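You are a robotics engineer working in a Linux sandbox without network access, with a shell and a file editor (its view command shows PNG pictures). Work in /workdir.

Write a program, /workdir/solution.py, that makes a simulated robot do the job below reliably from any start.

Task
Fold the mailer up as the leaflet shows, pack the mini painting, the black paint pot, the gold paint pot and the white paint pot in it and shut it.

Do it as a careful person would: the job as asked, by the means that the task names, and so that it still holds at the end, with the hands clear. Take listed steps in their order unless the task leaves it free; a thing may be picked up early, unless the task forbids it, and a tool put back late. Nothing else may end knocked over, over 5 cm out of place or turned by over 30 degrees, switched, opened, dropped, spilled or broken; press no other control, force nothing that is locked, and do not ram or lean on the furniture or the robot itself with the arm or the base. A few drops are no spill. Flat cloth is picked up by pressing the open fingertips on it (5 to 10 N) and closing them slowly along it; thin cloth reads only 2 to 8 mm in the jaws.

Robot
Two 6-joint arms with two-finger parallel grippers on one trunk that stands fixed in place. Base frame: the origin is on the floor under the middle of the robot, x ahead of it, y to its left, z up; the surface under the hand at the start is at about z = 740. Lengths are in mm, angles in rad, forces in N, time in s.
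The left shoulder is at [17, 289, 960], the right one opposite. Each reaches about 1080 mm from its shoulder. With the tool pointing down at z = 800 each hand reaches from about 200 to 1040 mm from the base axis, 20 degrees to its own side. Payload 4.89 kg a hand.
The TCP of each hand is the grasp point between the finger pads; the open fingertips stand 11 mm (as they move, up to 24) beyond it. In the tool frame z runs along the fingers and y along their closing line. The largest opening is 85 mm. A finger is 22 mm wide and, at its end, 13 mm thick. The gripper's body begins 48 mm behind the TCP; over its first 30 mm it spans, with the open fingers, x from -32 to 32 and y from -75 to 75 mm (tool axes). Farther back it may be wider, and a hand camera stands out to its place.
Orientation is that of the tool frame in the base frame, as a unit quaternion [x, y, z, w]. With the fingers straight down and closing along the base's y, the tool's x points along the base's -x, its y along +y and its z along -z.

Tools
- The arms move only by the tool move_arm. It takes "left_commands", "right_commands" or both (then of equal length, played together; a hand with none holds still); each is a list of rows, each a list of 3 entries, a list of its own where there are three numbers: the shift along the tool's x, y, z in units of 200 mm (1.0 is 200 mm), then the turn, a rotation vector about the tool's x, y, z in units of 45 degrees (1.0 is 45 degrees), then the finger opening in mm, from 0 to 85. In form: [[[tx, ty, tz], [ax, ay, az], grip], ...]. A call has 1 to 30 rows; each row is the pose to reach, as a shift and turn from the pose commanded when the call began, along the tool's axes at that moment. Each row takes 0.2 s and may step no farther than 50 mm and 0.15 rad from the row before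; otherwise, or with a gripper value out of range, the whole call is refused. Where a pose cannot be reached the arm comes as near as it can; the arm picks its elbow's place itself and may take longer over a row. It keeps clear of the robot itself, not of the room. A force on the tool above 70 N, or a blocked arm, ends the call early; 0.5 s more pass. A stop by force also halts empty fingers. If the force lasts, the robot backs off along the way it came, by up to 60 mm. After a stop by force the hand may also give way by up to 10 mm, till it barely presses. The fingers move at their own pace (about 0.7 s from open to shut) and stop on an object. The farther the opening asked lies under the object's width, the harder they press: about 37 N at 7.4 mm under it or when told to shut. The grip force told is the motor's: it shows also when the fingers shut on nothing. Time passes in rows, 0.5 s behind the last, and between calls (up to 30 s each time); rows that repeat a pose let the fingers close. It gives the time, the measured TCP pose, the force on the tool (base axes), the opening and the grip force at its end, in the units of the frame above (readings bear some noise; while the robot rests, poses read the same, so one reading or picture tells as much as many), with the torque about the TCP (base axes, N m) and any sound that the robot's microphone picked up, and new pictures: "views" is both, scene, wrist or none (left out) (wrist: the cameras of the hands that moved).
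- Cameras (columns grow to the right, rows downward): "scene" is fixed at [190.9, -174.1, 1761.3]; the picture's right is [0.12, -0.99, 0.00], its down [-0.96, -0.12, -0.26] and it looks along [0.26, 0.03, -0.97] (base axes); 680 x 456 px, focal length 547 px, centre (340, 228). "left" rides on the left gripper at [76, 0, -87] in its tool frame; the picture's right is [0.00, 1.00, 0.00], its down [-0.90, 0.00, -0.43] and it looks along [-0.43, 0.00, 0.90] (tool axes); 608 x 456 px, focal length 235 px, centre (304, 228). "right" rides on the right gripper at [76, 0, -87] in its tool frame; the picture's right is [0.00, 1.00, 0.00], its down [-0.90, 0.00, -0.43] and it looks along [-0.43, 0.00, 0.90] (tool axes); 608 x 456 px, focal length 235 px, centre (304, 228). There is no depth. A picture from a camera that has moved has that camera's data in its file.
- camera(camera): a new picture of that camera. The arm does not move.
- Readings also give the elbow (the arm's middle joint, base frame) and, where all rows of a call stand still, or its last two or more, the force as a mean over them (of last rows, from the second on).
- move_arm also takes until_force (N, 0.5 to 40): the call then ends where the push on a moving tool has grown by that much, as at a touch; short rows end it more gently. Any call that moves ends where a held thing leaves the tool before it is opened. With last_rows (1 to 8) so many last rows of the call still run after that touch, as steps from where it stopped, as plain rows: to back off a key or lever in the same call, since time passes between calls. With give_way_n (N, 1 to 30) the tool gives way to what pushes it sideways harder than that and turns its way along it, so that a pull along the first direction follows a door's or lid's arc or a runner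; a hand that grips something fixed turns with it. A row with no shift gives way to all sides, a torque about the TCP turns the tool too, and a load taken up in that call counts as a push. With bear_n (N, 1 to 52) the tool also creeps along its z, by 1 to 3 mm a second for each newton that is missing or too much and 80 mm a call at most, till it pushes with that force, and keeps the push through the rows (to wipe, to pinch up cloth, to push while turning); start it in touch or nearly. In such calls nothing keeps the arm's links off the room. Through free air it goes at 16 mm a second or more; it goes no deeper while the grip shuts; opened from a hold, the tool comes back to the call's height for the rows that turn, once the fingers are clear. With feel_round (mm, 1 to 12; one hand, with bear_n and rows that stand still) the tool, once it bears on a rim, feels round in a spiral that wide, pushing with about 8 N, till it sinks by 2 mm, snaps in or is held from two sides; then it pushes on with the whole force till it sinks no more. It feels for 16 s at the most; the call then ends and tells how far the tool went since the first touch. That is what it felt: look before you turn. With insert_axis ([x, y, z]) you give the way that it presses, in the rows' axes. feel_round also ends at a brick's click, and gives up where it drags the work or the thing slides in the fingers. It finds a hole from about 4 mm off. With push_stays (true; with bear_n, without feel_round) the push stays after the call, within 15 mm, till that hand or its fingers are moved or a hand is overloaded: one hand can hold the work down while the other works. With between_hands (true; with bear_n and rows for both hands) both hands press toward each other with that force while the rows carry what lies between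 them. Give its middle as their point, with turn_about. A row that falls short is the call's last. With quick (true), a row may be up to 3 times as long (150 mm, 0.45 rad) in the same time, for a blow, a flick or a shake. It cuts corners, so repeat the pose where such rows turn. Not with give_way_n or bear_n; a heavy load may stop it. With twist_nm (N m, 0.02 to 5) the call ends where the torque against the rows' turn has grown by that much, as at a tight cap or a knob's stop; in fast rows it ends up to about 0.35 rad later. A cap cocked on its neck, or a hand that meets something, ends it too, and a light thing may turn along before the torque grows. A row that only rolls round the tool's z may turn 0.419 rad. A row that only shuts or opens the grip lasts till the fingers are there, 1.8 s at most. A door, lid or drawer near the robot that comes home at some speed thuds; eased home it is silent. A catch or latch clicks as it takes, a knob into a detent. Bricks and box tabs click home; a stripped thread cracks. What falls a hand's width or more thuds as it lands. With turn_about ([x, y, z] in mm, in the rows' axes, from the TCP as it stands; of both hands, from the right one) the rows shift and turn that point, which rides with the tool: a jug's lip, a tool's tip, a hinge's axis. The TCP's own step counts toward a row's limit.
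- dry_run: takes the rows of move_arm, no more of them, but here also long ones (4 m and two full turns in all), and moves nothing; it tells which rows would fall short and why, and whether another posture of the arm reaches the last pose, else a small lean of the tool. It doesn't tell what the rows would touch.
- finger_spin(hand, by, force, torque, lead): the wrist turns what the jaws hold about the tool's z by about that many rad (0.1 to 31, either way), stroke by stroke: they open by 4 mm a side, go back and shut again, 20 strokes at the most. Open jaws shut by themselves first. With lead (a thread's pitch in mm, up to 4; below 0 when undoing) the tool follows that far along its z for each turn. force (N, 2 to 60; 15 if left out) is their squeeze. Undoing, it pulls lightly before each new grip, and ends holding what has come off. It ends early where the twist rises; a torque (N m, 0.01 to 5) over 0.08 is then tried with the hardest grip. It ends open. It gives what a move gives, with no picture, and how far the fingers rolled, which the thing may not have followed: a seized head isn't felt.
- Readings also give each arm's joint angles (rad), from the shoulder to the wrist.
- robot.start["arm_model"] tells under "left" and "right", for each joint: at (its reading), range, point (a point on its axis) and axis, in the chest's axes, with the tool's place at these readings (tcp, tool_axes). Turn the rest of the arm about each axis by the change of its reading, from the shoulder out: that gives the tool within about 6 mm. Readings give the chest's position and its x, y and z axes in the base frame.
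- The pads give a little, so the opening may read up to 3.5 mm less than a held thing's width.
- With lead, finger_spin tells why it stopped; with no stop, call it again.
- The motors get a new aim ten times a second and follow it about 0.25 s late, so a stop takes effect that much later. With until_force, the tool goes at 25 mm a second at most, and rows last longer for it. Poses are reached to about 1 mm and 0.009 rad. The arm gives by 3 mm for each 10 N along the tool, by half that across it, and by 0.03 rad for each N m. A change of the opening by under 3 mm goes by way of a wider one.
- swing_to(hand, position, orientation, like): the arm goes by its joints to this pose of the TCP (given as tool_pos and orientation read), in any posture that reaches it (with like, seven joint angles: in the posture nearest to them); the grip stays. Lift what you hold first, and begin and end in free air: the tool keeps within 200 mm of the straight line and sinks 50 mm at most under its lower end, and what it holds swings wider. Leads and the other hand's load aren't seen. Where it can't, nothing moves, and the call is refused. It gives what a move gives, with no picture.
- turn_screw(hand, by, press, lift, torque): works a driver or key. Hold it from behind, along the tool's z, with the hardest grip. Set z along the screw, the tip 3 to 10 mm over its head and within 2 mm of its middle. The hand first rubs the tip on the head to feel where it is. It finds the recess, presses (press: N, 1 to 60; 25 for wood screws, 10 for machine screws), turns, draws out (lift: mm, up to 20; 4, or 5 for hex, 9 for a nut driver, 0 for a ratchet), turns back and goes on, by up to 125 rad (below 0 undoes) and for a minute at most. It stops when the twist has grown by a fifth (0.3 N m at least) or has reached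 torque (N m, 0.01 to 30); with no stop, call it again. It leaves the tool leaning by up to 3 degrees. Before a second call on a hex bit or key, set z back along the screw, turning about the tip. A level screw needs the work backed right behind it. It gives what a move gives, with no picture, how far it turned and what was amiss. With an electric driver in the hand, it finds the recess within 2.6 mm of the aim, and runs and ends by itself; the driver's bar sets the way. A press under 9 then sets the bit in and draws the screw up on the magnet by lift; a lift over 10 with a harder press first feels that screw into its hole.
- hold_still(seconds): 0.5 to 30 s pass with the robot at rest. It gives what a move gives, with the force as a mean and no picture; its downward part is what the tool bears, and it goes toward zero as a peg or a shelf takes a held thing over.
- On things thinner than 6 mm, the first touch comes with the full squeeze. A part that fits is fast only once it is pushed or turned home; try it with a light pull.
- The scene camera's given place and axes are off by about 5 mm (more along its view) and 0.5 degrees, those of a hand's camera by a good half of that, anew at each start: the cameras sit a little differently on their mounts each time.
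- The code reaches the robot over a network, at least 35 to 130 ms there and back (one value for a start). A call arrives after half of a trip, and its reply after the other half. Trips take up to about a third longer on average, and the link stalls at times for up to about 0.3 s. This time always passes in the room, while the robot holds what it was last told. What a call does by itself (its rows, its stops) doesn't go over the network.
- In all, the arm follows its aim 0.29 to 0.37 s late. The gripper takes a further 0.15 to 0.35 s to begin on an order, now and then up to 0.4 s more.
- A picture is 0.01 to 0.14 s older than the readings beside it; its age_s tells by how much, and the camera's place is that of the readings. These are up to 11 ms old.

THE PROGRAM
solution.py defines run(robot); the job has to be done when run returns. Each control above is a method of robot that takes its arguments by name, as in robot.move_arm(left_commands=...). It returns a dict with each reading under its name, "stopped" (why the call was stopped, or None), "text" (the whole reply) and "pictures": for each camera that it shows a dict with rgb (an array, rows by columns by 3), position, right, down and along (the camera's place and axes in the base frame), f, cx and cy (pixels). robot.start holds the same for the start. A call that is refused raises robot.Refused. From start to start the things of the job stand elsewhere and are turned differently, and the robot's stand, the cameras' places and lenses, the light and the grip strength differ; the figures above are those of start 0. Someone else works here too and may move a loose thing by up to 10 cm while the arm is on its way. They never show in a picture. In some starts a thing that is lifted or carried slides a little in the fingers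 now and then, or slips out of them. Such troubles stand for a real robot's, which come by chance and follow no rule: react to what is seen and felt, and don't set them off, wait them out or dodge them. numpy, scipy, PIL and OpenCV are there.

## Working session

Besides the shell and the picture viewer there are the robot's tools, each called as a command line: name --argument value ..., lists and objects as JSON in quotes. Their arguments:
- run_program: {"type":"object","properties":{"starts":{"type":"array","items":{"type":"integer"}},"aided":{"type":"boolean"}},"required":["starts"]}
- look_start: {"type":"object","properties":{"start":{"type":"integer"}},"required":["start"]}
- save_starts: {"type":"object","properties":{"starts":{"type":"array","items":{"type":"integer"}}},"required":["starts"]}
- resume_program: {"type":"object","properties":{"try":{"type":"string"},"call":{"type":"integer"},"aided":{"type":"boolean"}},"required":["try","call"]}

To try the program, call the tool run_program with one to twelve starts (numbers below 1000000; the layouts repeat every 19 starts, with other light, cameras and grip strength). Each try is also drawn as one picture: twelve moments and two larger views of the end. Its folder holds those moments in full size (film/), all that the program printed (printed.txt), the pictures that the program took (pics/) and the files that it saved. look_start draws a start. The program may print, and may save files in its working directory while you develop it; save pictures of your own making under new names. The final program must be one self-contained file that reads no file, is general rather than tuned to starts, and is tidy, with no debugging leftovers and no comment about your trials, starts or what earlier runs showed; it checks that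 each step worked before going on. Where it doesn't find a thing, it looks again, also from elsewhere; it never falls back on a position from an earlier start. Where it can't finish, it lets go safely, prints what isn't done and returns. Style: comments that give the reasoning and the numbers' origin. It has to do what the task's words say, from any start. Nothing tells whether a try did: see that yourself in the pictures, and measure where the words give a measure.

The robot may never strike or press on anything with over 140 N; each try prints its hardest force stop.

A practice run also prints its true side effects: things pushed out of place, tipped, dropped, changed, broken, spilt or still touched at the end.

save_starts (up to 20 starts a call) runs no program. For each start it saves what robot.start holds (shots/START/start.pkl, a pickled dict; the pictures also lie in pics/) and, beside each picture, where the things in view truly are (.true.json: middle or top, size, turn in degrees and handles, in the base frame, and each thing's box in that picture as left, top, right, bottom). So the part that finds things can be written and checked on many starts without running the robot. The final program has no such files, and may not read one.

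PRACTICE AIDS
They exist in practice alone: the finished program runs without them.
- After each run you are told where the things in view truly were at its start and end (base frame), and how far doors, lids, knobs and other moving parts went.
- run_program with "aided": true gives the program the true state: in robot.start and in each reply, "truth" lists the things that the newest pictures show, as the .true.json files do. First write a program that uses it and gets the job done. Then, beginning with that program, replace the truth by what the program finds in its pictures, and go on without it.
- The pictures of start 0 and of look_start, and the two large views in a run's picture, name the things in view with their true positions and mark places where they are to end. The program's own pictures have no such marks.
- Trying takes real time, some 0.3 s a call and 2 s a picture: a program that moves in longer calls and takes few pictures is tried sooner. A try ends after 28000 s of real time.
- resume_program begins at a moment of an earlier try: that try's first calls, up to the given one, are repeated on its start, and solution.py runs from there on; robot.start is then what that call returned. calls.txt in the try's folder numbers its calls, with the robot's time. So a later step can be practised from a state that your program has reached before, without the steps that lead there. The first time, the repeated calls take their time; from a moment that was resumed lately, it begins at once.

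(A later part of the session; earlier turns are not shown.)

```bash
cd /workdir && cat mk.sh && wc -l src/*.py && awk 'length>120{print FILENAME": "FNR": "length}' src/*.py && sed -n 285,305p src/b_vision.py
```

```text
#!/bin/bash
cd /workdir; cat src/*.py dev/dbg.py dev/$1.py > solution.py; python3 -m py_compile solution.py; date +%T
  273 src/a_motion.py
  417 src/b_vision.py
  280 src/c_handling.py
  231 src/d_fold.py
  254 src/e_pack.py
  120 src/f_shut.py
 1575 total
src/b_vision.py: 294: 121
        state = refine(views, state, slack(), (4, 3, 2))
    shown, found = agreement(views, state, reach=2)
    return state, found / max(shown, 60)


def search(views, state, far, spin, count=4):
    """The likeliest places of the mailer within `far` mm and `spin` degrees.

    Each view is laid on the table's plane, with a map of its steps for every 30 degrees of their direction, and each
    edge point of the model votes with the map of its own direction. The grid (5 mm, 3 degrees) is what `refine` bridges.
    """
    step, half = 2.0, far + 330.0
    shifts = np.arange(-far, far + 1, 5.0)
    yaws = state[2] + np.arange(-spin, spin + 1, 3.0)
    merit = np.zeros((len(yaws), len(shifts), len(shifts)), np.float32)
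    for view in views:
        level = cv2.GaussianBlur(view.plan(view.level, state, half, TABLE, step), (0, 0), 0.7)
        known = cv2.erode(view.plan(view.free, state, half, TABLE, step), np.ones((5, 5))) > 0.9
        along_x, along_y = np.gradient(level)
        maps = []
        for way in range(0, 360, 30):
```

```bash
cd /workdir && cat src/a_motion.py
```

```text
"""Folds a mailer as its leaflet shows, packs a mini painting and three paint pots in it, and shuts it.

The leaflet's order: front and back walls up, their ears in, side walls up, inner walls rolled over until their tabs
lock, wings and tuck flap folded, lid shut. The goods go in once the tray is locked. One hand holds the mailer while the
other folds. After each step a model of the hinged card is fitted to the hand cameras' pictures, which tells where the
mailer is and whether the crease has stayed; a step that has not worked is done again.

Units are mm, degrees and N. The mailer's frame has its origin on the table under the middle of the floor, with x to the
mailer's right and y toward the lid. A heading is a level direction, in degrees from the x axis.
"""
import re
from collections import namedtuple
from contextlib import suppress
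from functools import partial
from itertools import product
from operator import itemgetter

import cv2
import numpy as np
from scipy.spatial.distance import cdist
from scipy.spatial.transform import Rotation

# ----------------------------------------------------------------------------------------------------------------------
# Poses and the arms

HANDS = ("left", "right")
UP = np.array([0.0, 0.0, 1.0])
# Fingers straight down, camera on the +x side.
UPRIGHT = np.diag([1.0, -1.0, -1.0])
# A finger is 22 wide; its pad, which reaches farthest, is 8 thick.
PAD_HALF_WIDTH = 11.0
PAD_THICKNESS = 8.0
# Where each arm's upright first axis meets the height of its second one, from the robot's arm model.
ARM_BASES = {"left": np.array([60.0, 420.0, 960.0]), "right": np.array([60.0, -420.0, 960.0])}


class Trouble(Exception):
    """A step did not work and cannot be mended."""


def cos(deg):
    return np.cos(np.radians(deg))


def sin(deg):
    return np.sin(np.radians(deg))


def heading(deg):
    return np.array([cos(deg), sin(deg), 0.0])


def turn(axis, deg):
    return Rotation.from_rotvec(np.radians(deg) * np.asarray(axis, float)).as_matrix()


def wrap(deg, period=360.0):
    return (deg + period / 2) % period - period / 2


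def aim(camera, lean=0.0, toward=None):
    """Tool axes: camera on the side `camera` (a heading), the hand leaning by `lean` to `toward`."""
    toward = camera if toward is None else toward
    return turn(heading(toward + 90), lean) @ turn(UP, camera) @ UPRIGHT


def tip_reach(gap):
    """How far the fingertips stand beyond the TCP: they ride on 57.5 mm links, 11 mm open to 24 shut."""
    return np.sqrt(57.5 ** 2 - (gap / 2 - 5.7) ** 2) - 33.0


def split(axes):
    """A hand's axes as its lean (a level rotation vector) and its spin from the rest pose (degrees)."""
    body = -axes[:, 2]
    hinge = np.cross(UP, body)
    size = np.linalg.norm(hinge)
    lean = hinge / size * np.arctan2(size, body[2]) if size > 1e-9 else np.zeros(3)
    side = Rotation.from_rotvec(-lean).apply(axes[:, 0])
    return lean, wrap(np.degrees(np.arctan2(side[1], side[0])) - 180)


def blend(first, second, share):
    """Axes between two others. The spin never crosses 180 degrees, where the wrist's range ends."""
    (lean0, spin0), (lean1, spin1) = split(first), split(second)
    lean = Rotation.from_rotvec(lean0 + share * (lean1 - lean0)).as_matrix()
    return lean @ turn(UP, 180 + spin0 + share * (spin1 - spin0)) @ UPRIGHT


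class Pose:
    """A hand's TCP, tool axes and finger opening in the base frame."""

    def __init__(self, at, axes, grip):
        self.at, self.axes, self.grip = np.asarray(at, float), axes, float(grip)

    def shifted(self, by):
        return Pose(self.at + np.asarray(by, float), self.axes, self.grip)

    def raised(self, by):
        return self.shifted(by * UP)

    def swung(self, pivot, axis, deg):
        return Pose(pivot + turn(axis, deg) @ (self.at - pivot), turn(axis, deg) @ self.axes, self.grip)

    def gripping(self, grip):
        return Pose(self.at, self.axes, grip)

    @property
    def tip(self):
        return self.at + self.axes[:, 2] * tip_reach(self.grip)


class Frame:
    """A level frame on the table: origin and yaw (degrees) in the base frame."""

    def __init__(self, origin, yaw):
        self.origin, self.yaw = np.asarray(origin, float), float(yaw)
        self.axes = turn(UP, yaw)

    def world(self, point):
        return self.origin + np.asarray(point, float) @ self.axes.T

    def local(self, point):
        return (np.asarray(point, float) - self.origin) @ self.axes

    def place(self, pose):
        return Pose(self.world(pose.at), self.axes @ pose.axes, pose.grip)

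    def view(self, pose):
        return Pose(self.local(pose.at), self.axes.T @ pose.axes, pose.grip)

    def offset(self, other):
        """How far another frame is from this one: mm and degrees."""
        return np.linalg.norm((other.origin - self.origin)[:2]), abs(wrap(other.yaw - self.yaw))


def tips_at(point, axes, grip=0.0, gap=None, spot=(0.0, 0.0)):
    """The pose that puts the fingertips' middle (or `spot`, tool x and y from it) at `point`."""
    offset = np.array([spot[0], spot[1], tip_reach(grip if gap is None else gap)])
    return Pose(np.asarray(point, float) - axes @ offset, axes, grip)


def overreach(hand, pose):
    """How far a pose lies beyond the arm's reach (below 0: within it), and the level way away from the arm's base.

    From the arm model: the wrist lies 242 behind the TCP, with offsets of 100 and 134, and the two long links span
    817, of which 805 leaves the elbow a little bend.
    """
    wrist = pose.at - 242 * pose.axes[:, 2] - ARM_BASES[hand]
    radius = np.linalg.norm(wrist[:2])
    out = np.r_[wrist[:2], 0] / radius
    tilt = np.arctan2(pose.axes[:, 2] @ out, -pose.axes[2, 2])
    level = np.sqrt(805 ** 2 - (wrist[2] - 100 * np.sin(tilt)) ** 2) + 100 * np.cos(tilt)
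    return radius - np.hypot(level, 134), out


def within_reach(hand, pose):
    excess, out = overreach(hand, pose)
    return pose.shifted(-max(0.0, excess) * out)


class Arms:
    """Turns lists of poses into move_arm rows and keeps track of the commanded poses."""

    def __init__(self, robot):
        self.robot = robot
        self.reply = robot.start
        self.sent = {hand: self.measured(hand) for hand in HANDS}
        self.adrift = set()
        self.clicks = 0

    def call(self, control, **arguments):
        """Calls a control of the robot and counts the clicks that its microphone hears."""
        reply = getattr(self.robot, control)(**arguments)
        self.clicks += reply["text"].count("click")
        return reply

    def gap(self, hand):
        return self.reply[hand + "_finger_gap"]

    def measured(self, hand):
        axes = Rotation.from_quat(self.reply[hand + "_orientation"]).as_matrix()
        return Pose(self.reply[hand + "_tool_pos"], axes, np.clip(self.gap(hand), 0, 85))

    def force(self, hand):
        return np.array(self.reply.get(hand + "_mean force", self.reply[hand + "_wrist_force"]))

    @staticmethod
    def _steps(start, poses, step):
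        """Rows of at most `step` mm and 0.13 rad (the limits are 50 and 0.15)."""
        rows = []
        for goal in poses:
            (lean0, spin0), (lean1, spin1) = split(start.axes), split(goal.axes)
            angle = np.hypot(np.linalg.norm(lean1 - lean0), np.radians(spin1 - spin0))
            count = max(1, int(np.ceil(max(np.linalg.norm(goal.at - start.at) / step, angle / 0.13) - 1e-6)))
            for k in range(1, count + 1):
                share = k / count
                rows.append(Pose(start.at + share * (goal.at - start.at),
                                 blend(start.axes, goal.axes, share), goal.grip))
            start = goal
        return rows

    def _commands(self, hand, rows):
        base = self.sent[hand]
        return [[(base.axes.T @ (row.at - base.at) / 200).tolist(),
                 (Rotation.from_matrix(base.axes.T @ row.axes).as_rotvec() / (np.pi / 4)).tolist(),
                 float(np.clip(row.grip, 0, 85))] for row in rows]

    @staticmethod
    def _row(why, count):
        """The number of the row in which a call stopped."""
        found = re.search(r"row (\d+)", why)
        return min(int(found.group(1)), count) if found else count

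    def _plan(self, ways, step, rest):
        plans = {hand: self._steps(self.sent[hand], poses, step) for hand, poses in ways.items()}
        count = max(len(rows) for rows in plans.values()) + rest
        return {hand: rows + rows[-1:] * (count - len(rows)) for hand, rows in plans.items()}

    def move(self, ways, step=45.0, rest=0, carrying=False, strict=True, **options):
        """Plays {hand: poses} together, then `rest` still rows. Tells whether it ended at a touch that was asked for.

        Unless `strict`, a pose that the arm can only come near is good enough.
        """
        plans = self._plan(ways, step, rest)
        for _ in range(40):
            count = min(30, len(next(iter(plans.values()))))
            commands = {hand + "_commands": self._commands(hand, rows[:count]) for hand, rows in plans.items()}
            self.reply = self.call("move_arm", views="none", **commands, **options)
            why, short = self.reply["stopped"], [key for key in self.reply if "out of reach" in key]
            row = self._row(why, count) if why else count
            left_over = {hand: plans[hand][row - 1:] if hand in plans else [self.sent[hand]] for hand in HANDS}
            for hand, (pose, *_) in left_over.items():
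                self.sent[hand] = pose
                # After a stop (both hands), or short of its goal, the robot takes the place it got to as its command.
                if why or any(key.startswith(hand) for key in short):
                    self.sent[hand] = self.measured(hand).gripping(pose.grip)
                    self.adrift.add(hand)
            if short and strict:
                raise Trouble(f"{short[0]}: {self.reply[short[0]]}")
            if why and "as was asked" in why:
                return True
            # Open fingers that are pressed on the card read like a grip, so with empty hands a "loss" means nothing.
            if why and (carrying or "left the tool" not in why):
                raise Trouble(why)
            left_over = left_over if why else {hand: rows[count:] for hand, rows in plans.items()}
            if not all(left_over.values()):
                return False
            plans = self._plan(left_over, 49.0, 0)
        raise Trouble("the arms stop again and again")

    def settle(self, hand):
        """After a stop the robot's command is known only to a few mm. A swing to the spot pins it down again."""
        pose = self.sent[hand]
        if hand in self.adrift:
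            with suppress(self.robot.Refused):
                self.reply = self.call("swing_to", hand=hand, position=pose.at.tolist(),
                                       orientation=Rotation.from_matrix(pose.axes).as_quat().tolist(),
                                       like=self.reply[hand + "_joint angles"])
                self.adrift.remove(hand)

    def go(self, hand, *poses, **options):
        return self.move({hand: poses}, **options)

    def wait(self, seconds):
        self.reply = self.call("hold_still", seconds=seconds)

    def grip(self, hand, grip):
        return self.go(hand, self.sent[hand].gripping(grip))

    def over(self, hand, goal, height):
        """Poses that take a hand up to where its tips are at `height`, across, and down to `goal`."""
        highs = [pose.raised(max(0.0, height - pose.tip[2])) for pose in (self.sent[hand], goal)]
        return [within_reach(hand, pose) for pose in (*highs, goal)]
```

```bash
cd /workdir && cat src/b_vision.py
```

```text
# ----------------------------------------------------------------------------------------------------------------------
# Seeing. The mailer's sizes are measured on pictures of the flat sheet, the card's thickness in the fingers.

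TABLE = 740.0
CARD = 2.8
MID = CARD / 2
# The creases of the flat sheet, from the middle of the floor.
WALL_Y, LID_Y, FLAP_Y = 51.4, 106.5, 206.0
WING_X, EAR_X, SIDE_X, TOP_X, INNER_X = 79.5, 87.2, 90.6, 145.8, 152.6
# A folded crease is round, so its rim shows half way from the crease's line to the card's outside.
RIM = MID / 2


def cut_out():
    """The flat mailer's panels: name -> (parent, a point of the crease, the crease's axis, outline)."""
    def whole(half):
        return half + [(-x, y) for x, y in half[::-1]]
    notch = [(10.5 * sin(a), 10.5 * cos(a) - 106.3) for a in (15, 45, 70, 90)]
    corner = [(53 + 22 * cos(a), 233.3 + 22 * sin(a)) for a in (0, 30, 60, 90)]
    panels = {"floor": (None, None, None, whole([(SIDE_X, -WALL_Y), (SIDE_X, WALL_Y)])),
              "front": ("floor", (0, -WALL_Y), (-1, 0), whole(notch + [(EAR_X, -106.3), (EAR_X, -WALL_Y)])),
              "back": ("floor", (0, WALL_Y), (1, 0), whole([(EAR_X, WALL_Y), (EAR_X, LID_Y)])),
              "lid": ("back", (0, LID_Y), (1, 0), whole([(WING_X, LID_Y), (WING_X, FLAP_Y)])),
              "flap": ("lid", (0, FLAP_Y), (1, 0), whole([(75, FLAP_Y)] + corner))}
    ear = [(EAR_X, 54.7), (132, 54.7), (135, 58), (135, 88.8), (110, 103), (EAR_X, 104.5)]
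    halves = {"front ear": ("front", EAR_X, [(x, -y) for x, y in ear[::-1]]),
              "back ear": ("back", EAR_X, ear),
              "outer": ("floor", SIDE_X, [(SIDE_X, -52.7), (TOP_X, -52.7), (TOP_X, 52.7), (SIDE_X, 52.7)]),
              "top": ("outer", TOP_X, [(TOP_X, -49), (INNER_X, -49), (INNER_X, 49), (TOP_X, 49)]),
              "inner": ("top", INNER_X, [(INNER_X, -49), (205.5, -45.7), (205.5, -9), (208.5, -8), (208.5, 8),
                                         (205.5, 9), (205.5, 45.7), (INNER_X, 49)]),
              "wing": ("lid", WING_X, [(WING_X, 110), (90, 112), (100, 118.5), (110, 129), (118, 140),
                                       (125.5, 152), (125.5, 184), (WING_X, 200)])}
    for side in (1, -1):
        for name, (parent, crease, outline) in halves.items():
            panels[name, side] = (parent if parent in panels else (parent, side), (side * crease, 0), (0, -side),
                                  [(side * x, y) for x, y in outline[::side]])
    return panels


class Model:
    """The mailer as hinged panels, with points every 5 mm along the panels' edges."""
    # The chart is a map of the flat sheet, 1 mm to a cell, that tells which panel lies where.
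    CORNER = np.array([-215.0, -115.0])

    def __init__(self):
        self.panels = cut_out()
        self.names = list(self.panels)
        self.parent = np.array([self.names.index(panel[0] or "floor") for panel in self.panels.values()])
        self.chart = np.full((380, 430), -1, np.int32)
        rows = []
        for index, (*_, outline) in enumerate(self.panels.values()):
            outline = np.array(outline, float)
            cv2.fillPoly(self.chart, [np.rint(outline - self.CORNER).astype(np.int32)], index)
            for first, second in zip(outline, np.roll(outline, -1, 0)):
                length = np.linalg.norm(second - first)
                count = max(1, round(length / 5))
                rows += [[index, *(first + (second - first) * (k + 0.5) / count), *((second - first) / length)]
                         for k in range(count)]
        rows = np.array(rows)
        owner, outward = rows[:, 0].astype(int), rows[:, [4, 3]] * [1, -1]
        beyond = self.panel_at(rows[:, 1:3] + 2 * outward)
        hinged = (beyond >= 0) & ((self.parent[beyond] == owner) | (self.parent[owner] == beyond))
        # A crease shows only as the rim of a face that looks up: the side walls' tops and the shut lid.
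        rim = hinged & np.isin(owner, [self.names.index(name) for name in ("lid", ("top", 1), ("top", -1))])
        keep = ~hinged | rim
        self.owner, self.rim = owner[keep], rim[keep]
        self.flat = np.c_[rows[:, 1:3] + RIM * outward * rim[:, None], np.zeros(len(rows))][keep]
        self.outward = np.c_[outward, np.zeros(len(rows))][keep]

    def panel_at(self, points):
        column, row = np.rint(np.nan_to_num(points - self.CORNER).clip(0, [429, 379])).astype(int).T
        return self.chart[row, column]

    def of(self, *names):
        """Which of the edge points belong to these panels."""
        return np.isin(self.owner, [self.names.index(name) for name in names])

    def family(self, name):
        """Which of the edge points move with this crease."""
        members = {self.names.index(name)}
        for index, parent in enumerate(self.parent):
            if index and parent in members:
                members.add(index)
        return np.isin(self.owner, list(members))

    def shape(self, state):
        """Each panel's turn and shift from the flat chart to the base frame. State: x, y, yaw and the creases."""
        turns, shifts = [turn(UP, state[2])], [np.array([state[0], state[1], TABLE + MID])]
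        for angle, parent, (_, point, axis, _) in zip(state[3:], self.parent[1:], list(self.panels.values())[1:]):
            fold, point = turn([*axis, 0], angle), np.array([*point, 0.0])
            turns.append(turns[parent] @ fold)
            shifts.append(shifts[parent] + turns[parent] @ (point - fold @ point))
        return np.array(turns), np.array(shifts)

    def points(self, shape, faces):
        """The edge points on the inner (1) or outer (-1) face."""
        turns, shifts = shape
        return np.einsum("nij,nj->ni", turns[self.owner], self.flat + np.outer(faces, UP) * MID) + shifts[self.owner]

    def seen_from(self, state, eye):
        """For each edge point: its face to the eye, place and normal, if it shows, and if its panel stands up."""
        turns, shifts = shape = self.shape(state)
        own = turns[self.owner]
        faces = np.sign(np.einsum("ni,ni->n", own[:, :, 2], eye - shifts[self.owner]))
        points = self.points(shape, faces)
        outward = np.einsum("nij,nj->ni", own, self.outward)
        normal = np.cross(points - eye, np.cross(own[:, :, 2], outward))
        normal *= (np.sign(np.einsum("ni,ni->n", normal, outward)) / np.linalg.norm(normal, axis=1))[:, None]
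        shows = ~self.rim | (own[:, 2, 2] < -0.9)
        # What lies tight against other card shows no edge: the ears and inner wall of a rolled side, a tucked flap.
        for side in (1, -1):
            if state[3 + CREASES.index(("inner", side))] > 60:
                shows &= ~self.of(("inner", side), ("front ear", side), ("back ear", side))
        if state[3 + CREASES.index("lid")] > 70:
            shows &= ~self.of("flap")
        for index, (panel_turn, shift) in enumerate(zip(turns, shifts)):
            start, end = (eye - shift) @ panel_turn, (points - shift) @ panel_turn
            crosses = (start[2] * end[:, 2] < 0) & (self.owner != index)
            share = start[2] / np.where(crosses, start[2] - end[:, 2], 1.0)
            shows &= ~(crosses & (self.panel_at((start + share[:, None] * (end - start))[:, :2]) == index))
        return faces, points, normal, shows, np.abs(own[:, 2, 2]) < 0.8


MODEL = Model()
CREASES = MODEL.names[1:]


class View:
    """A picture with its camera's place. `mount` corrects that place: a shift (mm) and a turn (degrees)."""

    def __init__(self, camera, picture, mount, hands):
        self.camera, self.picture, self.rgb = camera, picture, np.asarray(picture["rgb"], np.float32)
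        self.remount(mount)
        grey = cv2.GaussianBlur(self.rgb.mean(axis=2), (0, 0), 0.7)
        # Steps are taken in the logarithm, which light and exposure do not change.
        self.level = np.log(grey + 10)
        self.white = np.percentile(grey, 85)
        # The grippers and arms are black, a third as bright as the table at most; lit fingers are masked by their pose.
        dark = cv2.erode((grey < 0.36 * self.white).astype(np.uint8), np.ones((5, 5)))
        for hand, side in product(hands, (1, -1)):
            corners = product((-PAD_HALF_WIDTH, PAD_HALF_WIDTH), side * (hand.grip / 2 + np.array([0, 8])), (-45, 0))
            finger = hand.tip + np.array(list(corners)) @ hand.axes.T
            if np.all((finger - self.eye) @ self.axes[2] > 20):
                cv2.fillConvexPoly(dark, cv2.convexHull(self.pixels(finger).astype(np.int32)), 1)
        self.free = 1 - cv2.dilate(dark, np.ones((13, 13))).astype(np.float32)
        # Red over blue, less the camera's colour cast, which the grey table gives.
        warmth = np.log((self.rgb[..., 0] + 10) / (self.rgb[..., 2] + 10))
        self.warmth = warmth - np.percentile(warmth[grey > 0.5 * self.white], 20)

    def remount(self, mount):
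        axes = np.array([self.picture[key] for key in ("right", "down", "along")], float)
        self.eye = np.array(self.picture["position"], float) + mount[:3] @ axes
        self.axes = Rotation.from_rotvec(np.radians(mount[3:])).as_matrix() @ axes

    def pixels(self, points):
        ray = (points - self.eye) @ self.axes.T
        centre = np.array([self.picture["cx"], self.picture["cy"]]) - 0.5
        return centre + self.picture["f"] * ray[..., :2] / np.maximum(ray[..., 2:], 1e-3)

    @staticmethod
    def sample(image, pixels):
        pixels = np.clip(pixels, -99, 9999).astype(np.float32)
        return cv2.remap(image, pixels[..., 0], pixels[..., 1], cv2.INTER_LINEAR)

    def usable(self, pixels):
        """Which pixels are in the picture and not on a gripper, which is black."""
        inside = np.all((pixels > 5) & (pixels < np.array(self.level.shape[::-1]) - 6), axis=-1)
        return inside & (self.sample(self.free, pixels[None])[0] > 0.5)

    def steps(self, pixels, normals, reach, shaded):
        """Where along each normal (px) the picture turns darker, and how clearly (0 to 1).

        The white card is brighter than what lies behind it, except for a `shaded` panel, where the other way counts
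        a little too. A step of 1.2 % is the pictures' grain; one of 4 % is clear.
        """
        offsets = np.arange(-reach - 1, reach + 1.01, 0.5)
        middle, along = pixels[:, None] + offsets[:, None] * normals[:, None], normals[:, None, ::-1] * [1, -1]
        profile = np.mean([self.sample(self.level, middle + k * along) for k in (-1.2, 0, 1.2)], axis=0)
        drop, offsets = profile[:, :-2] - profile[:, 2:], offsets[1:-1]
        drop = np.where(shaded[:, None], np.maximum(drop, -0.6 * drop), drop)
        before, peak, after = drop[:, :-2], drop[:, 1:-1], drop[:, 2:]
        clarity = np.clip((peak - 0.012) / 0.03, 0, 1) * (peak >= before) * (peak > after)
        merit = (clarity + clarity * np.minimum(peak, 0.15) * 5) * np.exp(-0.5 * (offsets[1:-1] / reach) ** 2)
        best = np.arange(len(pixels)), merit.argmax(axis=1)
        bend = np.maximum(2 * peak[best] - before[best] - after[best], 1e-6)
        return offsets[1:-1][best[1]] + np.clip(0.25 * (after[best] - before[best]) / bend, -0.3, 0.3), clarity[best]

    def edges(self, state, reach):
        """The model's edge points that show, with their faces, normals, pixels, and the steps found near them."""
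        faces, points, normals, shows, standing = MODEL.seen_from(state, self.eye)
        pixels = self.pixels(points)
        normals = (normals @ self.axes.T)[:, :2]
        normals /= np.linalg.norm(normals, axis=1, keepdims=True) + 1e-9
        offsets, clarity = self.steps(pixels, normals, reach, standing)
        return shows & self.usable(pixels), faces, normals, pixels, offsets, clarity

    def plan(self, image, middle, half, height, step):
        """The picture as seen from above on the level plane at `height`: rows along x, columns along y."""
        axis = np.arange(-half, half + step / 2, step)
        grid = np.stack(np.meshgrid(middle[0] + axis, middle[1] + axis, [height], indexing="ij"), -1)[:, :, 0]
        return self.sample(image, self.pixels(grid))


def agreement(views, state, which=True, reach=1.5):
    """How many of the model's edge points show, and how many of them lie on a step in the pictures."""
    shown = found = 0.0
    for view in views:
        shows, *_, clarity = view.edges(state, reach)
        shown, found = shown + np.sum(shows & which), found + clarity[shows & which].sum()
    return shown, found


def refine(views, state, slack, reaches=(7, 5, 3, 2, 2), mounts=None):
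    """Draws the model onto the steps (Gauss-Newton). `slack` is how far each figure may stray from its first value.

    With `mounts`, the cameras' corrections are fitted too, and changed in place.
    """
    cameras, size = list(mounts or ()), len(state)
    first = np.r_[state, np.zeros(6 * len(cameras))]
    # A hand camera sits about 3 mm and 0.3 degrees off its given place.
    slack = np.r_[slack, np.tile([3, 3, 3, 0.3, 0.3, 0.3], len(cameras))]
    values = np.concatenate([state] + [mounts[camera] for camera in cameras])

    def apply(values):
        for k, camera in enumerate(cameras):
            mounts[camera] = values[size + 6 * k:size + 6 * k + 6]
        for view in views if cameras else ():
            view.remount(mounts[view.camera])
        return MODEL.shape(values[:size])
    for reach in reaches:
        apply(values)
        found = [view.edges(values[:size], reach) for view in views]
        errors = np.concatenate([offsets[shows] for shows, *_, offsets, _ in found])
        weights = np.concatenate([clarity[shows] for shows, *_, clarity in found]) / (1 + (3 * errors / reach) ** 2)
        slopes = []
        for change in np.eye(len(values)) * 0.05:
            shape = apply(values + change)
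            slopes.append(np.concatenate([
                np.sum((view.pixels(MODEL.points(shape, faces)) - pixels) * normals, axis=1)[shows] / 0.05
                for view, (shows, faces, normals, pixels, *_) in zip(views, found)]))
        slopes = np.array(slopes)
        values = values + np.linalg.solve(slopes * weights @ slopes.T + np.diag(slack ** -2.0),
                                          slopes @ (weights * errors) + (first - values) / slack ** 2)
    apply(values)
    return values[:size]


def bent(state, crease, angle):
    state = state.copy()
    state[3 + CREASES.index(crease)] = angle
    return state


def scan(views, state, crease):
    """The state with the crease at the angle that the pictures support best."""
    expected, moving = state[3 + CREASES.index(crease)], MODEL.family(crease)

    def merit(angle):
        # Each edge point counts for or against; a bonus of two points settles a tie in favour of what is expected.
        total = 2 * np.exp(-((angle - expected) / 12) ** 2)
        for view in views:
            shows, _, _, pixels, _, clarity = view.edges(bent(state, crease, angle), 1.5)
            # A step that another edge of the mailer explains is no evidence.
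            apart = cdist(pixels[shows & moving], pixels[shows & ~moving]).min(axis=1, initial=99) > 3.5
            total += np.sum((clarity[shows & moving] - 0.45) * apart)
        return total
    return bent(state, crease, max(range(-16, 116, 2), key=merit))


def fit(views, state, unsure=()):
    """The state drawn onto the pictures, with the `unsure` creases at any angle, and the share of it borne out."""
    def slack():
        # A crease that has been bent springs back by a few degrees more or less; one that has not lies flat.
        return np.r_[5, 5, 2, np.where(np.abs(state[3:]) > 5, 3.0, 1.0)]
    if "lid" in unsure:
        # The lid hides the tray as it comes down, so its own edges say too little: each angle is fitted as a whole.
        return max((fit(views, bent(state, "lid", angle)) for angle in range(90, -1, -10)), key=itemgetter(1))
    state = refine(views, state, slack())
    for crease in unsure:
        state = scan(views, state, crease)
    if unsure:
        state = refine(views, state, slack(), (4, 3, 2))
    shown, found = agreement(views, state, reach=2)
    return state, found / max(shown, 60)


def search(views, state, far, spin, count=4):
    """The likeliest places of the mailer within `far` mm and `spin` degrees.

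    Each view is laid on the table's plane, with a map of its steps for every 30 degrees of their direction, and each
    edge point of the model votes with the map of its own direction. The grid (5 mm, 3 degrees) is what `refine` bridges.
    """
    step, half = 2.0, far + 330.0
    shifts = np.arange(-far, far + 1, 5.0)
    yaws = state[2] + np.arange(-spin, spin + 1, 3.0)
    merit = np.zeros((len(yaws), len(shifts), len(shifts)), np.float32)
    for view in views:
        level = cv2.GaussianBlur(view.plan(view.level, state, half, TABLE, step), (0, 0), 0.7)
        known = cv2.erode(view.plan(view.free, state, half, TABLE, step), np.ones((5, 5))) > 0.9
        along_x, along_y = np.gradient(level)
        maps = []
        for way in range(0, 360, 30):
            drop, across = -along_x * cos(way) - along_y * sin(way), along_x * sin(way) - along_y * cos(way)
            clarity = np.clip((drop - 1.5 * np.abs(across) - 0.01) / 0.02, 0, 1) * known
            maps.append(np.where(known, cv2.blur(cv2.dilate(clarity, np.ones((4, 4))), (3, 3)) - 0.35, 0))
        for k, yaw in enumerate(yaws):
            _, points, normals, shows, _ = MODEL.seen_from(np.r_[state[:2], yaw, state[3:]], view.eye)
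            chosen = np.flatnonzero(shows & (points[:, 2] < TABLE + 65))[::2]
            for point, normal in zip(points[chosen], normals[chosen]):
                scale = (view.eye[2] - TABLE) / (view.eye[2] - point[2])
                spots = (view.eye + scale * (point - view.eye))[:2, None] - state[:2, None] + scale * shifts
                rows, columns = np.rint((spots + half) / step).astype(int).clip(0, len(level) - 1)
                merit[k] += maps[round(np.degrees(np.arctan2(normal[1], normal[0])) / 30) % 12][rows][:, columns]
    places = []
    for _ in range(count):
        k, row, column = np.unravel_index(merit.argmax(), merit.shape)
        places.append(np.r_[state[0] + shifts[row], state[1] + shifts[column], yaws[k], state[3:]])
        merit[max(k - 2, 0):k + 3, max(row - 2, 0):row + 3, max(column - 2, 0):column + 3] = -np.inf
    return places


def table_edge(views, mailer):
    """The x of the table's front edge: the longest line along y, off the mailer, that the views put in one place."""
    step, half, merit = 2.0, 400, 0.0
    middle = mailer.origin[0] - half - 20, 50
    axis = np.arange(-half, half + step / 2, step)
    ground = np.stack(np.meshgrid(middle[0] + axis, middle[1] + axis, [TABLE], indexing="ij"), -1).reshape(-1, 3)
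    bare = (MODEL.panel_at(mailer.local(ground)[:, :2]) < 0).reshape(len(axis), -1)
    for view in views:
        colour = np.log(view.plan(cv2.GaussianBlur(view.rgb, (0, 0), 0.7), middle, half, TABLE, step) + 10)
        along_x, along_y = (np.abs(slope).max(axis=2) for slope in np.gradient(cv2.blur(colour, (7, 1)), axis=(0, 1)))
        known = cv2.erode(view.plan(view.free, middle, half, TABLE, step) * bare, np.ones((9, 9))) > 0.9
        line = np.clip((along_x - 2 * along_y - 0.008) / 0.02, 0, 1) * known
        merit += np.sqrt(cv2.dilate(line.astype(np.float32), np.ones((7, 1))).mean(axis=1))
    return middle[0] + axis[np.argmax(cv2.blur(merit, (1, 5)))]


class Good:
    """A thing to pack, known by its top face.

    `tone` weighs red, green and blue so that the face stands out from what is round it. `shares` are the least parts
    of the face that are dark, warm, golden or pale; lettering and sheen take up the rest.
    """

    def __init__(self, name, size, height, tone, shares):
        self.name, self.size, self.height, self.tone, self.shares = name, size, height, np.float32(tone), shares
        self.width, self.round = size[1], size[0] == size[1]
        self.frame = self.berth = None

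    def outline(self, yaw):
        """Points round the top face and their outward normals."""
        if self.round:
            normals = np.array([heading(a) for a in range(0, 360, 12)])
            return normals[:, :2] * self.width / 2, normals[:, :2]
        normals = np.repeat([heading(a) for a in range(0, 360, 90)], 7, axis=0)
        along = np.tile(np.linspace(-0.85, 0.85, 7), 4)[:, None]
        points = (normals + normals[:, [1, 0, 2]] * along) * [*self.size, 0] / 2
        return (points @ turn(UP, yaw).T)[:, :2], (normals @ turn(UP, yaw).T)[:, :2]

    def match(self, view, frame, far, yaws, step, straddle):
        """The best place of the top face within `far` mm of `frame`, and the share of its outline that shows."""
        # 48 is the painting's half diagonal and the `straddle`, the distance to each side at which a step is taken.
        inner, outer = round(far / step), round(48 / step)
        top, count = frame.origin[2] + self.height, 2 * inner + 1

        def plan(image):
            return view.plan(np.float32(image), frame.origin, (inner + outer) * step, top, step)

        def shifted(image, by):
            row, column = np.rint(np.divide(by, step)).astype(int) + outer
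            return image[row:row + count, column:column + count]
        tone = np.where(plan(np.ones_like(view.level)) > 0.99, plan(np.log(view.rgb + 10) @ self.tone), np.nan)
        grey, warmth = plan(view.rgb.mean(axis=2)) / view.white, plan(view.warmth)
        window = (round(0.7 * self.width / step),) * 2
        fits = np.ones((count, count), bool)
        kinds = {"dark": grey < 0.7, "pale": (grey > 0.65) & (warmth < 0.15),
                 "warm": warmth > 0.2, "golden": warmth > 0.5}
        for kind, share in self.shares.items():
            fits &= shifted(cv2.blur(np.float32(kinds[kind]), window), (0, 0)) >= share
        best = 0.0, frame
        for yaw in yaws:
            steps = [shifted(tone, point - straddle * normal) - shifted(tone, point + straddle * normal)
                     for point, normal in zip(*self.outline(yaw))]
            merit = np.nan_to_num(np.tanh(np.array(steps) / 0.12)).clip(0).mean(axis=0) * fits
            row, column = np.unravel_index(merit.argmax(), merit.shape)
            if merit[row, column] > best[0]:
                best = merit[row, column], Frame(frame.origin + step * np.array([row - inner, column - inner, 0]), yaw)
        return best

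    def find(self, views, frame, far):
        """Its frame (the middle of its foot) and the view that shows it best, or None."""
        yaws = [0] if self.round else range(0, 180, 6)
        rough = [(*self.match(view, frame, far, yaws, 2.0, 2.0), view) for view in views]
        merit, frame, view = max(rough, key=itemgetter(0))
        # A corner of the tray or of the board can stand for three quarters of an outline. Where the place is all but
        # known there is no such chance, and less will do.
        if merit < (0.78 if far > 20 else 0.6):
            return None
        return self.match(view, frame, 4, [0] if self.round else frame.yaw + np.arange(-5, 6), 0.5, 1.0)[1], view

    def on_board(self, view, frame):
        """Whether the ground round it is the brown board rather than the grey table."""
        ring = frame.origin + np.array([heading(a) for a in range(0, 360, 10)]) * (np.hypot(*self.size) / 2 + 4)
        pixels = view.pixels(ring)
        usable = view.usable(pixels)
        return np.sum(usable & (view.sample(view.warmth, pixels[None])[0] > 0.17)) >= 0.3 * usable.sum()


def make_goods():
    """The goods in the order of packing: the painting needs the empty tray for the fingers at its ends."""
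    return [Good("mini painting", (50, 70), 17, (0.4, 0.3, 0.3), {"warm": 0.06, "pale": 0.15}),
            Good("black paint pot", (40, 40), 23, (-0.3, -0.3, -0.3), {"dark": 0.6}),
            Good("gold paint pot", (40, 40), 23, (1, 0, -1), {"golden": 0.6}),
            Good("white paint pot", (40, 40), 23, (0, 0, 1), {"pale": 0.7})]
```

```bash
cd /workdir && cat src/c_handling.py
```

```text
# ----------------------------------------------------------------------------------------------------------------------
# Looking at the mailer, holding it and sliding it. Poses are in the mailer's frame unless a name says otherwise.

# The lengths of a wall, of the tuck flap and of a whole side panel, and the height of the tray.
WALL_H, FLAP_LEN, SIDE_LEN, TOP = 55.5, 48.0, 114.6, 58.0
# Heights for the fingertips: above the standing lid and its flap (205), and above the leaflet (265).
CLEAR, HIGH = 221.0, 290.0
HAND_OF = {1: "right", -1: "left"}
SIDE_OF = {"right": 1, "left": -1}
CAMERAS = (*HANDS, "scene")
TRIES = 3
# The share of its edges that shows the mailer to be found. Between the two, a search may yet find a better place.
FOUND, SURE = 0.55, 0.72


def mirror(side, deg):
    """A heading meant for the mailer's right side (side 1), as it is on the given side."""
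    return deg if side > 0 else 180 - deg


class Handling:
    def __init__(self, robot):
        self.robot, self.arms = robot, Arms(robot)
        self.mounts = {camera: np.zeros(6) for camera in CAMERAS}
        self.box = self.edge = self.flat_place = self.work_place = None
        self.folds = dict.fromkeys(CREASES, 0.0)
        self.holds = set()

    def move(self, ways, **options):
        return self.arms.move({hand: [*map(self.box.place, poses)] for hand, poses in ways.items()}, **options)

    def go(self, hand, *poses, **options):
        return self.move({hand: poses}, **options)

    def pose_of(self, hand):
        return self.box.view(self.arms.sent[hand])

    def force(self, hand):
        return self.arms.force(hand) @ self.box.axes

    @property
    def headroom(self):
        return CLEAR if self.folds["back"] > 20 else 100.0

    def fly(self, height, **goals):
        """Takes hands to goals in the base frame: up to `height`, across and down. High hands stay above the lid."""
        arms, ways = self.arms, {}
        for hand, goal in goals.items():
            level = max(TABLE + height, min(TABLE + self.headroom, arms.sent[hand].tip[2]))
            ways[hand] = arms.over(hand, goal, level)
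        arms.move(ways, rest=2, strict=False)
        for hand, goal in goals.items():
            if goal.tip[2] > TABLE + 90:
                arms.settle(hand)

    def bring(self, height, **goals):
        self.fly(height, **{hand: self.box.place(goal) for hand, goal in goals.items()})

    def views(self, *cameras):
        hands = [self.arms.measured(hand) for hand in HANDS]
        return [View(camera, self.arms.call("camera", camera=camera)["pictures"][camera], self.mounts[camera], hands)
                for camera in cameras]

    @property
    def state(self):
        return np.r_[self.box.origin[:2], self.box.yaw, [self.folds[crease] for crease in CREASES]]

    def believe(self, state):
        self.box = Frame([*state[:2], TABLE], wrap(state[2]))
        self.folds = dict(zip(CREASES, state[3:]))

    def see(self, views, unsure=(), far=130):
        """Finds the mailer where it should be, or else within `far` mm and 45 degrees: it may have been moved."""
        state, share = fit(views, self.state, unsure)
        if share < SURE:
            fits = [fit(views, place, unsure) for place in search(views, self.state, far, 45)]
            state, share = max([(state, share)] + fits, key=itemgetter(1))
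        if share > FOUND:
            self.believe(state)
        return share > FOUND

    def lookout(self, hand, aside=140.0, back=40.0):
        """A pose in the base frame from which the hand's camera sees the mailer past its own fingers."""
        side = SIDE_OF[hand]
        return tips_at(self.box.origin + [-back, -side * aside, CLEAR], aim(180 + side * 50), 85)

    def look(self, unsure=()):
        """Looks at the mailer with the free hands; if they don't find it, from farther off."""
        free = [hand for hand in HANDS if hand not in self.holds]
        for aside, back, far in ((140, 40, 130), (210, 70, 250)):
            self.fly(self.headroom, **{hand: self.lookout(hand, aside, back) for hand in free})
            if self.see(self.views(*HANDS), unsure, far):
                return
        raise Trouble("the mailer is not to be seen")

    def in_place(self):
        """A glance from wherever the hands are: is the mailer still there? A shift within its error is ignored."""
        state, share = fit(self.views(*HANDS), self.state)
        shift, spin = self.box.offset(Frame([*state[:2], TABLE], state[2]))
        if share > FOUND and (shift > 3.5 or spin > 1.5):
            self.believe(state)
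        return share > FOUND and shift < 8

    def arrive(self, height, **goals):
        """Brings hands over their goals and, if the mailer has not been moved meanwhile, down to them."""
        for _ in range(TRIES):
            self.bring(height, **{hand: goal.raised(max(0.0, height - goal.tip[2])) for hand, goal in goals.items()})
            if self.in_place():
                self.move({hand: [goal] for hand, goal in goals.items()}, rest=1)
                return
            self.look()
        raise Trouble("the mailer does not stay in its place")

    def press(self, hand, touch, newtons, brace=(0.0, 0.0)):
        """Presses on the card and leans `brace` (N) against the other hand's push to come.

        The arm gives by 3 mm for each 10 N along the tool, and somewhat more when it is stretched out.
        """
        arms, wanted = self.arms, newtons * UP - [*brace, 0.0]
        self.go(hand, touch.raised(-newtons / 3.4), step=8, rest=2)
        for _ in range(4):
            force = self.force(hand)
            if np.abs(force - wanted).max() < 3.5:
                return
            sunk = max(1.0, arms.measured(hand).at[2] - arms.sent[hand].at[2])
            stiffness = np.array([3.0, 3.0, np.clip(force[2] / sunk, 2.0, 3.5)])
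            self.go(hand, self.pose_of(hand).shifted(np.clip((force - wanted) / stiffness, -9, 9)), step=8, rest=2)
        if self.force(hand)[2] < 0.7 * newtons:
            raise Trouble("the mailer is not under the holding hand")

    def let_go(self, hand):
        arms = self.arms
        self.holds.discard(hand)
        arms.grip(hand, 30)
        arms.go(hand, arms.sent[hand].shifted(-60 * arms.sent[hand].axes[:, 2]), step=25)

    def withdraw(self):
        """Both hands let go and back off along their fingers, whatever they were at."""
        arms = self.arms
        for hand in HANDS:
            pose = arms.sent[hand]
            try:
                if pose.grip < arms.gap(hand) - 1.5 or hand in self.holds:
                    arms.grip(hand, min(85, max(30, arms.gap(hand) + 8)))
                if pose.tip[2] < TABLE + CLEAR - 10:
                    arms.go(hand, within_reach(hand, arms.sent[hand].shifted(20 * UP - 60 * pose.axes[:, 2])), step=20)
            except (Trouble, self.robot.Refused) as trouble:
                print(f"The {hand} hand cannot back off: {trouble}")
        self.holds.clear()

    def attempt(self, step):
        """Tells whether a step went through. If not, the hands have backed off."""
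        try:
            step()
            return True
        except Trouble as trouble:
            print(f"Setback: {trouble}.")
            self.withdraw()
            return False

    def repeat(self, failure, step, least=()):
        """Does a step until it goes through and each crease in `least` is seen bent at least that far."""
        for _ in range(TRIES):
            if self.attempt(step) and not least:
                return
            self.look(least)
            if least and all(self.folds[crease] >= angle for crease, angle in least.items()):
                return
        raise Trouble(failure)

    def survey(self):
        """Searches the table before the robot for the flat mailer, and finds the table's edge."""
        flat = np.zeros(len(CREASES))
        for x in (520, 670):
            self.fly(HIGH, left=Pose([x, 340, TABLE + 300], aim(110), 85),
                     right=Pose([x, -240, TABLE + 300], aim(250), 85))
            views = self.views(*CAMERAS)
            # The scene camera's place is too rough for the fit. Turned half round, the sheet fits in part too,
            # so it is the number of edge points borne out that decides.
            fits = [fit(views[:2], place) for place in search(views, np.r_[620, 180, 0, flat], 300, 180)]
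            state, share = max(fits, key=lambda found: agreement(views[:2], found[0])[1])
            if share > FOUND:
                self.believe(np.r_[state[:3], flat])
                self.choose_places(table_edge(views, self.box))
                return
        raise Trouble("the flat mailer is not to be seen")

    def choose_places(self, edge):
        """Where the mailer is worked on: on the table, within the right arm's reach, and clear of the goods.

        The back wall is raised with the lid to the left, where the arm has room behind it. For the rest the lid is
        away from the robot, so that each hand has one side. The mailer's half width sets the distance from the edge.
        """
        def place(x, y, reach, yaw):
            base = ARM_BASES["right"]
            return Frame([x, min(y, base[1] + np.sqrt(reach ** 2 - (x - base[0]) ** 2)), TABLE], yaw)
        self.edge = edge
        self.flat_place = place(max(550.0, edge + 165), 280, 896, 0)
        self.work_place = place(max(500.0, edge + 100), 335, 910, -90)

    def calibrate(self):
        """Corrects the hand cameras' places: seen with the hands turned three ways, the sheet must lie in one place."""
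        for _ in range(TRIES):
            views = []
            for headings in ((90, 120), (240, 270), (130, 230)):
                self.fly(CLEAR, **{hand: Pose(self.lookout(hand, 150).at, aim(camera), 85)
                                   for hand, camera in zip(HANDS, headings)})
                views += self.views(*HANDS)
            if not self.see(views[-2:]):
                self.look()
                continue
            mounts, slack = {hand: np.zeros(6) for hand in HANDS}, np.r_[20, 20, 10, np.full(len(CREASES), 0.3)]
            state = refine(views, self.state, slack, (7, 5, 4, 3, 2, 2, 2), mounts)
            if all(found > SURE * shown for shown, found in (agreement([view], state) for view in views)):
                self.mounts.update(mounts)
                self.believe(state)
                return
        raise Trouble("the cameras do not agree on the mailer's outline")

    def route(self, goal):
        """The mailer's frames on its way to `goal`. It sweeps 260 as it turns, so it first moves off to the left."""
        start, spin = self.box, wrap(goal.yaw - self.box.yaw)
        if abs(spin) < 25:
            return [Frame(goal.origin, start.yaw + spin)]
        far = self.flat_place.origin[0]
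        room = [np.clip(start.origin[0], far - 80, far - 40), max(start.origin[1], 320.0), TABLE]
        turns = np.linspace(0, spin, 2 + int(abs(spin) / 15))
        return [Frame(room, start.yaw + part) for part in turns] + [Frame(goal.origin, start.yaw + spin)]

    def on_front(self, side, angle, grip=0.0):
        """The pose that grips the front wall toward one end, with the wall at `angle`; it leans from a raised lid."""
        axes = turn([1, 0, 0], 90 - angle) @ aim(mirror(side, 0), 15 if self.folds["back"] > 20 else 0)
        return tips_at([side * 55, -WALL_Y - 22 * cos(angle), MID + 22 * sin(angle)], axes, grip, gap=CARD)

    @staticmethod
    def on_side(side, grip=0.0):
        """The pose that grips a rolled side wall, which is three layers of card."""
        return tips_at([side * EAR_X, -3, 12], aim(-90, 12), grip, gap=9)

    def steady(self, side):
        """Has that side's hand hold the mailer, by its side wall if that is rolled, and the other hand free."""
        hand, other = HAND_OF[side], HAND_OF[-side]
        if other in self.holds:
            self.let_go(other)
            self.look()
        if hand in self.holds:
            return
        self.fly(CLEAR, **{other: self.lookout(other, 240)})
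        rolled = self.folds["inner", side] > 60
        grasp = self.on_side(side, 32) if rolled else self.on_front(side, self.folds["front"], 36)
        above = grasp.shifted((-65 if rolled else -50) * grasp.axes[:, 2])
        # The hand comes in from the side, under the flap's overhang.
        self.arrive(100, **{hand: above.shifted([side * 55, -20, 28])})
        self.go(hand, above, rest=1)
        self.go(hand, grasp, step=20, rest=1)
        self.arms.grip(hand, 0)
        self.holds.add(hand)
        if abs(self.arms.gap(hand) - (9 if rolled else CARD)) > (3 if rolled else 1.8):
            raise Trouble("the wall is not in the fingers")

    def carry(self, goal, keep_hold):
        """Slides the mailer by its front wall, with the left hand."""
        self.steady(-1)
        self.fly(CLEAR, right=self.lookout("right", 330))
        hold, way = self.pose_of("left"), self.route(goal)
        try:
            self.arms.go("left", *[frame.place(hold) for frame in way], step=30, rest=2, carrying=True)
        finally:
            # However far the hand got, the mailer has gone along.
            hand = self.arms.sent["left"]
            axes = hand.axes @ hold.axes.T
            self.box = Frame([*(hand.at - axes @ hold.at)[:2], TABLE], np.degrees(np.arctan2(axes[1, 0], axes[0, 0])))
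        if not keep_hold:
            self.let_go("left")
        self.look()
        shift, spin = self.box.offset(goal)
        if shift > 20 or spin > 6:
            raise Trouble("the mailer did not follow the hand")
```

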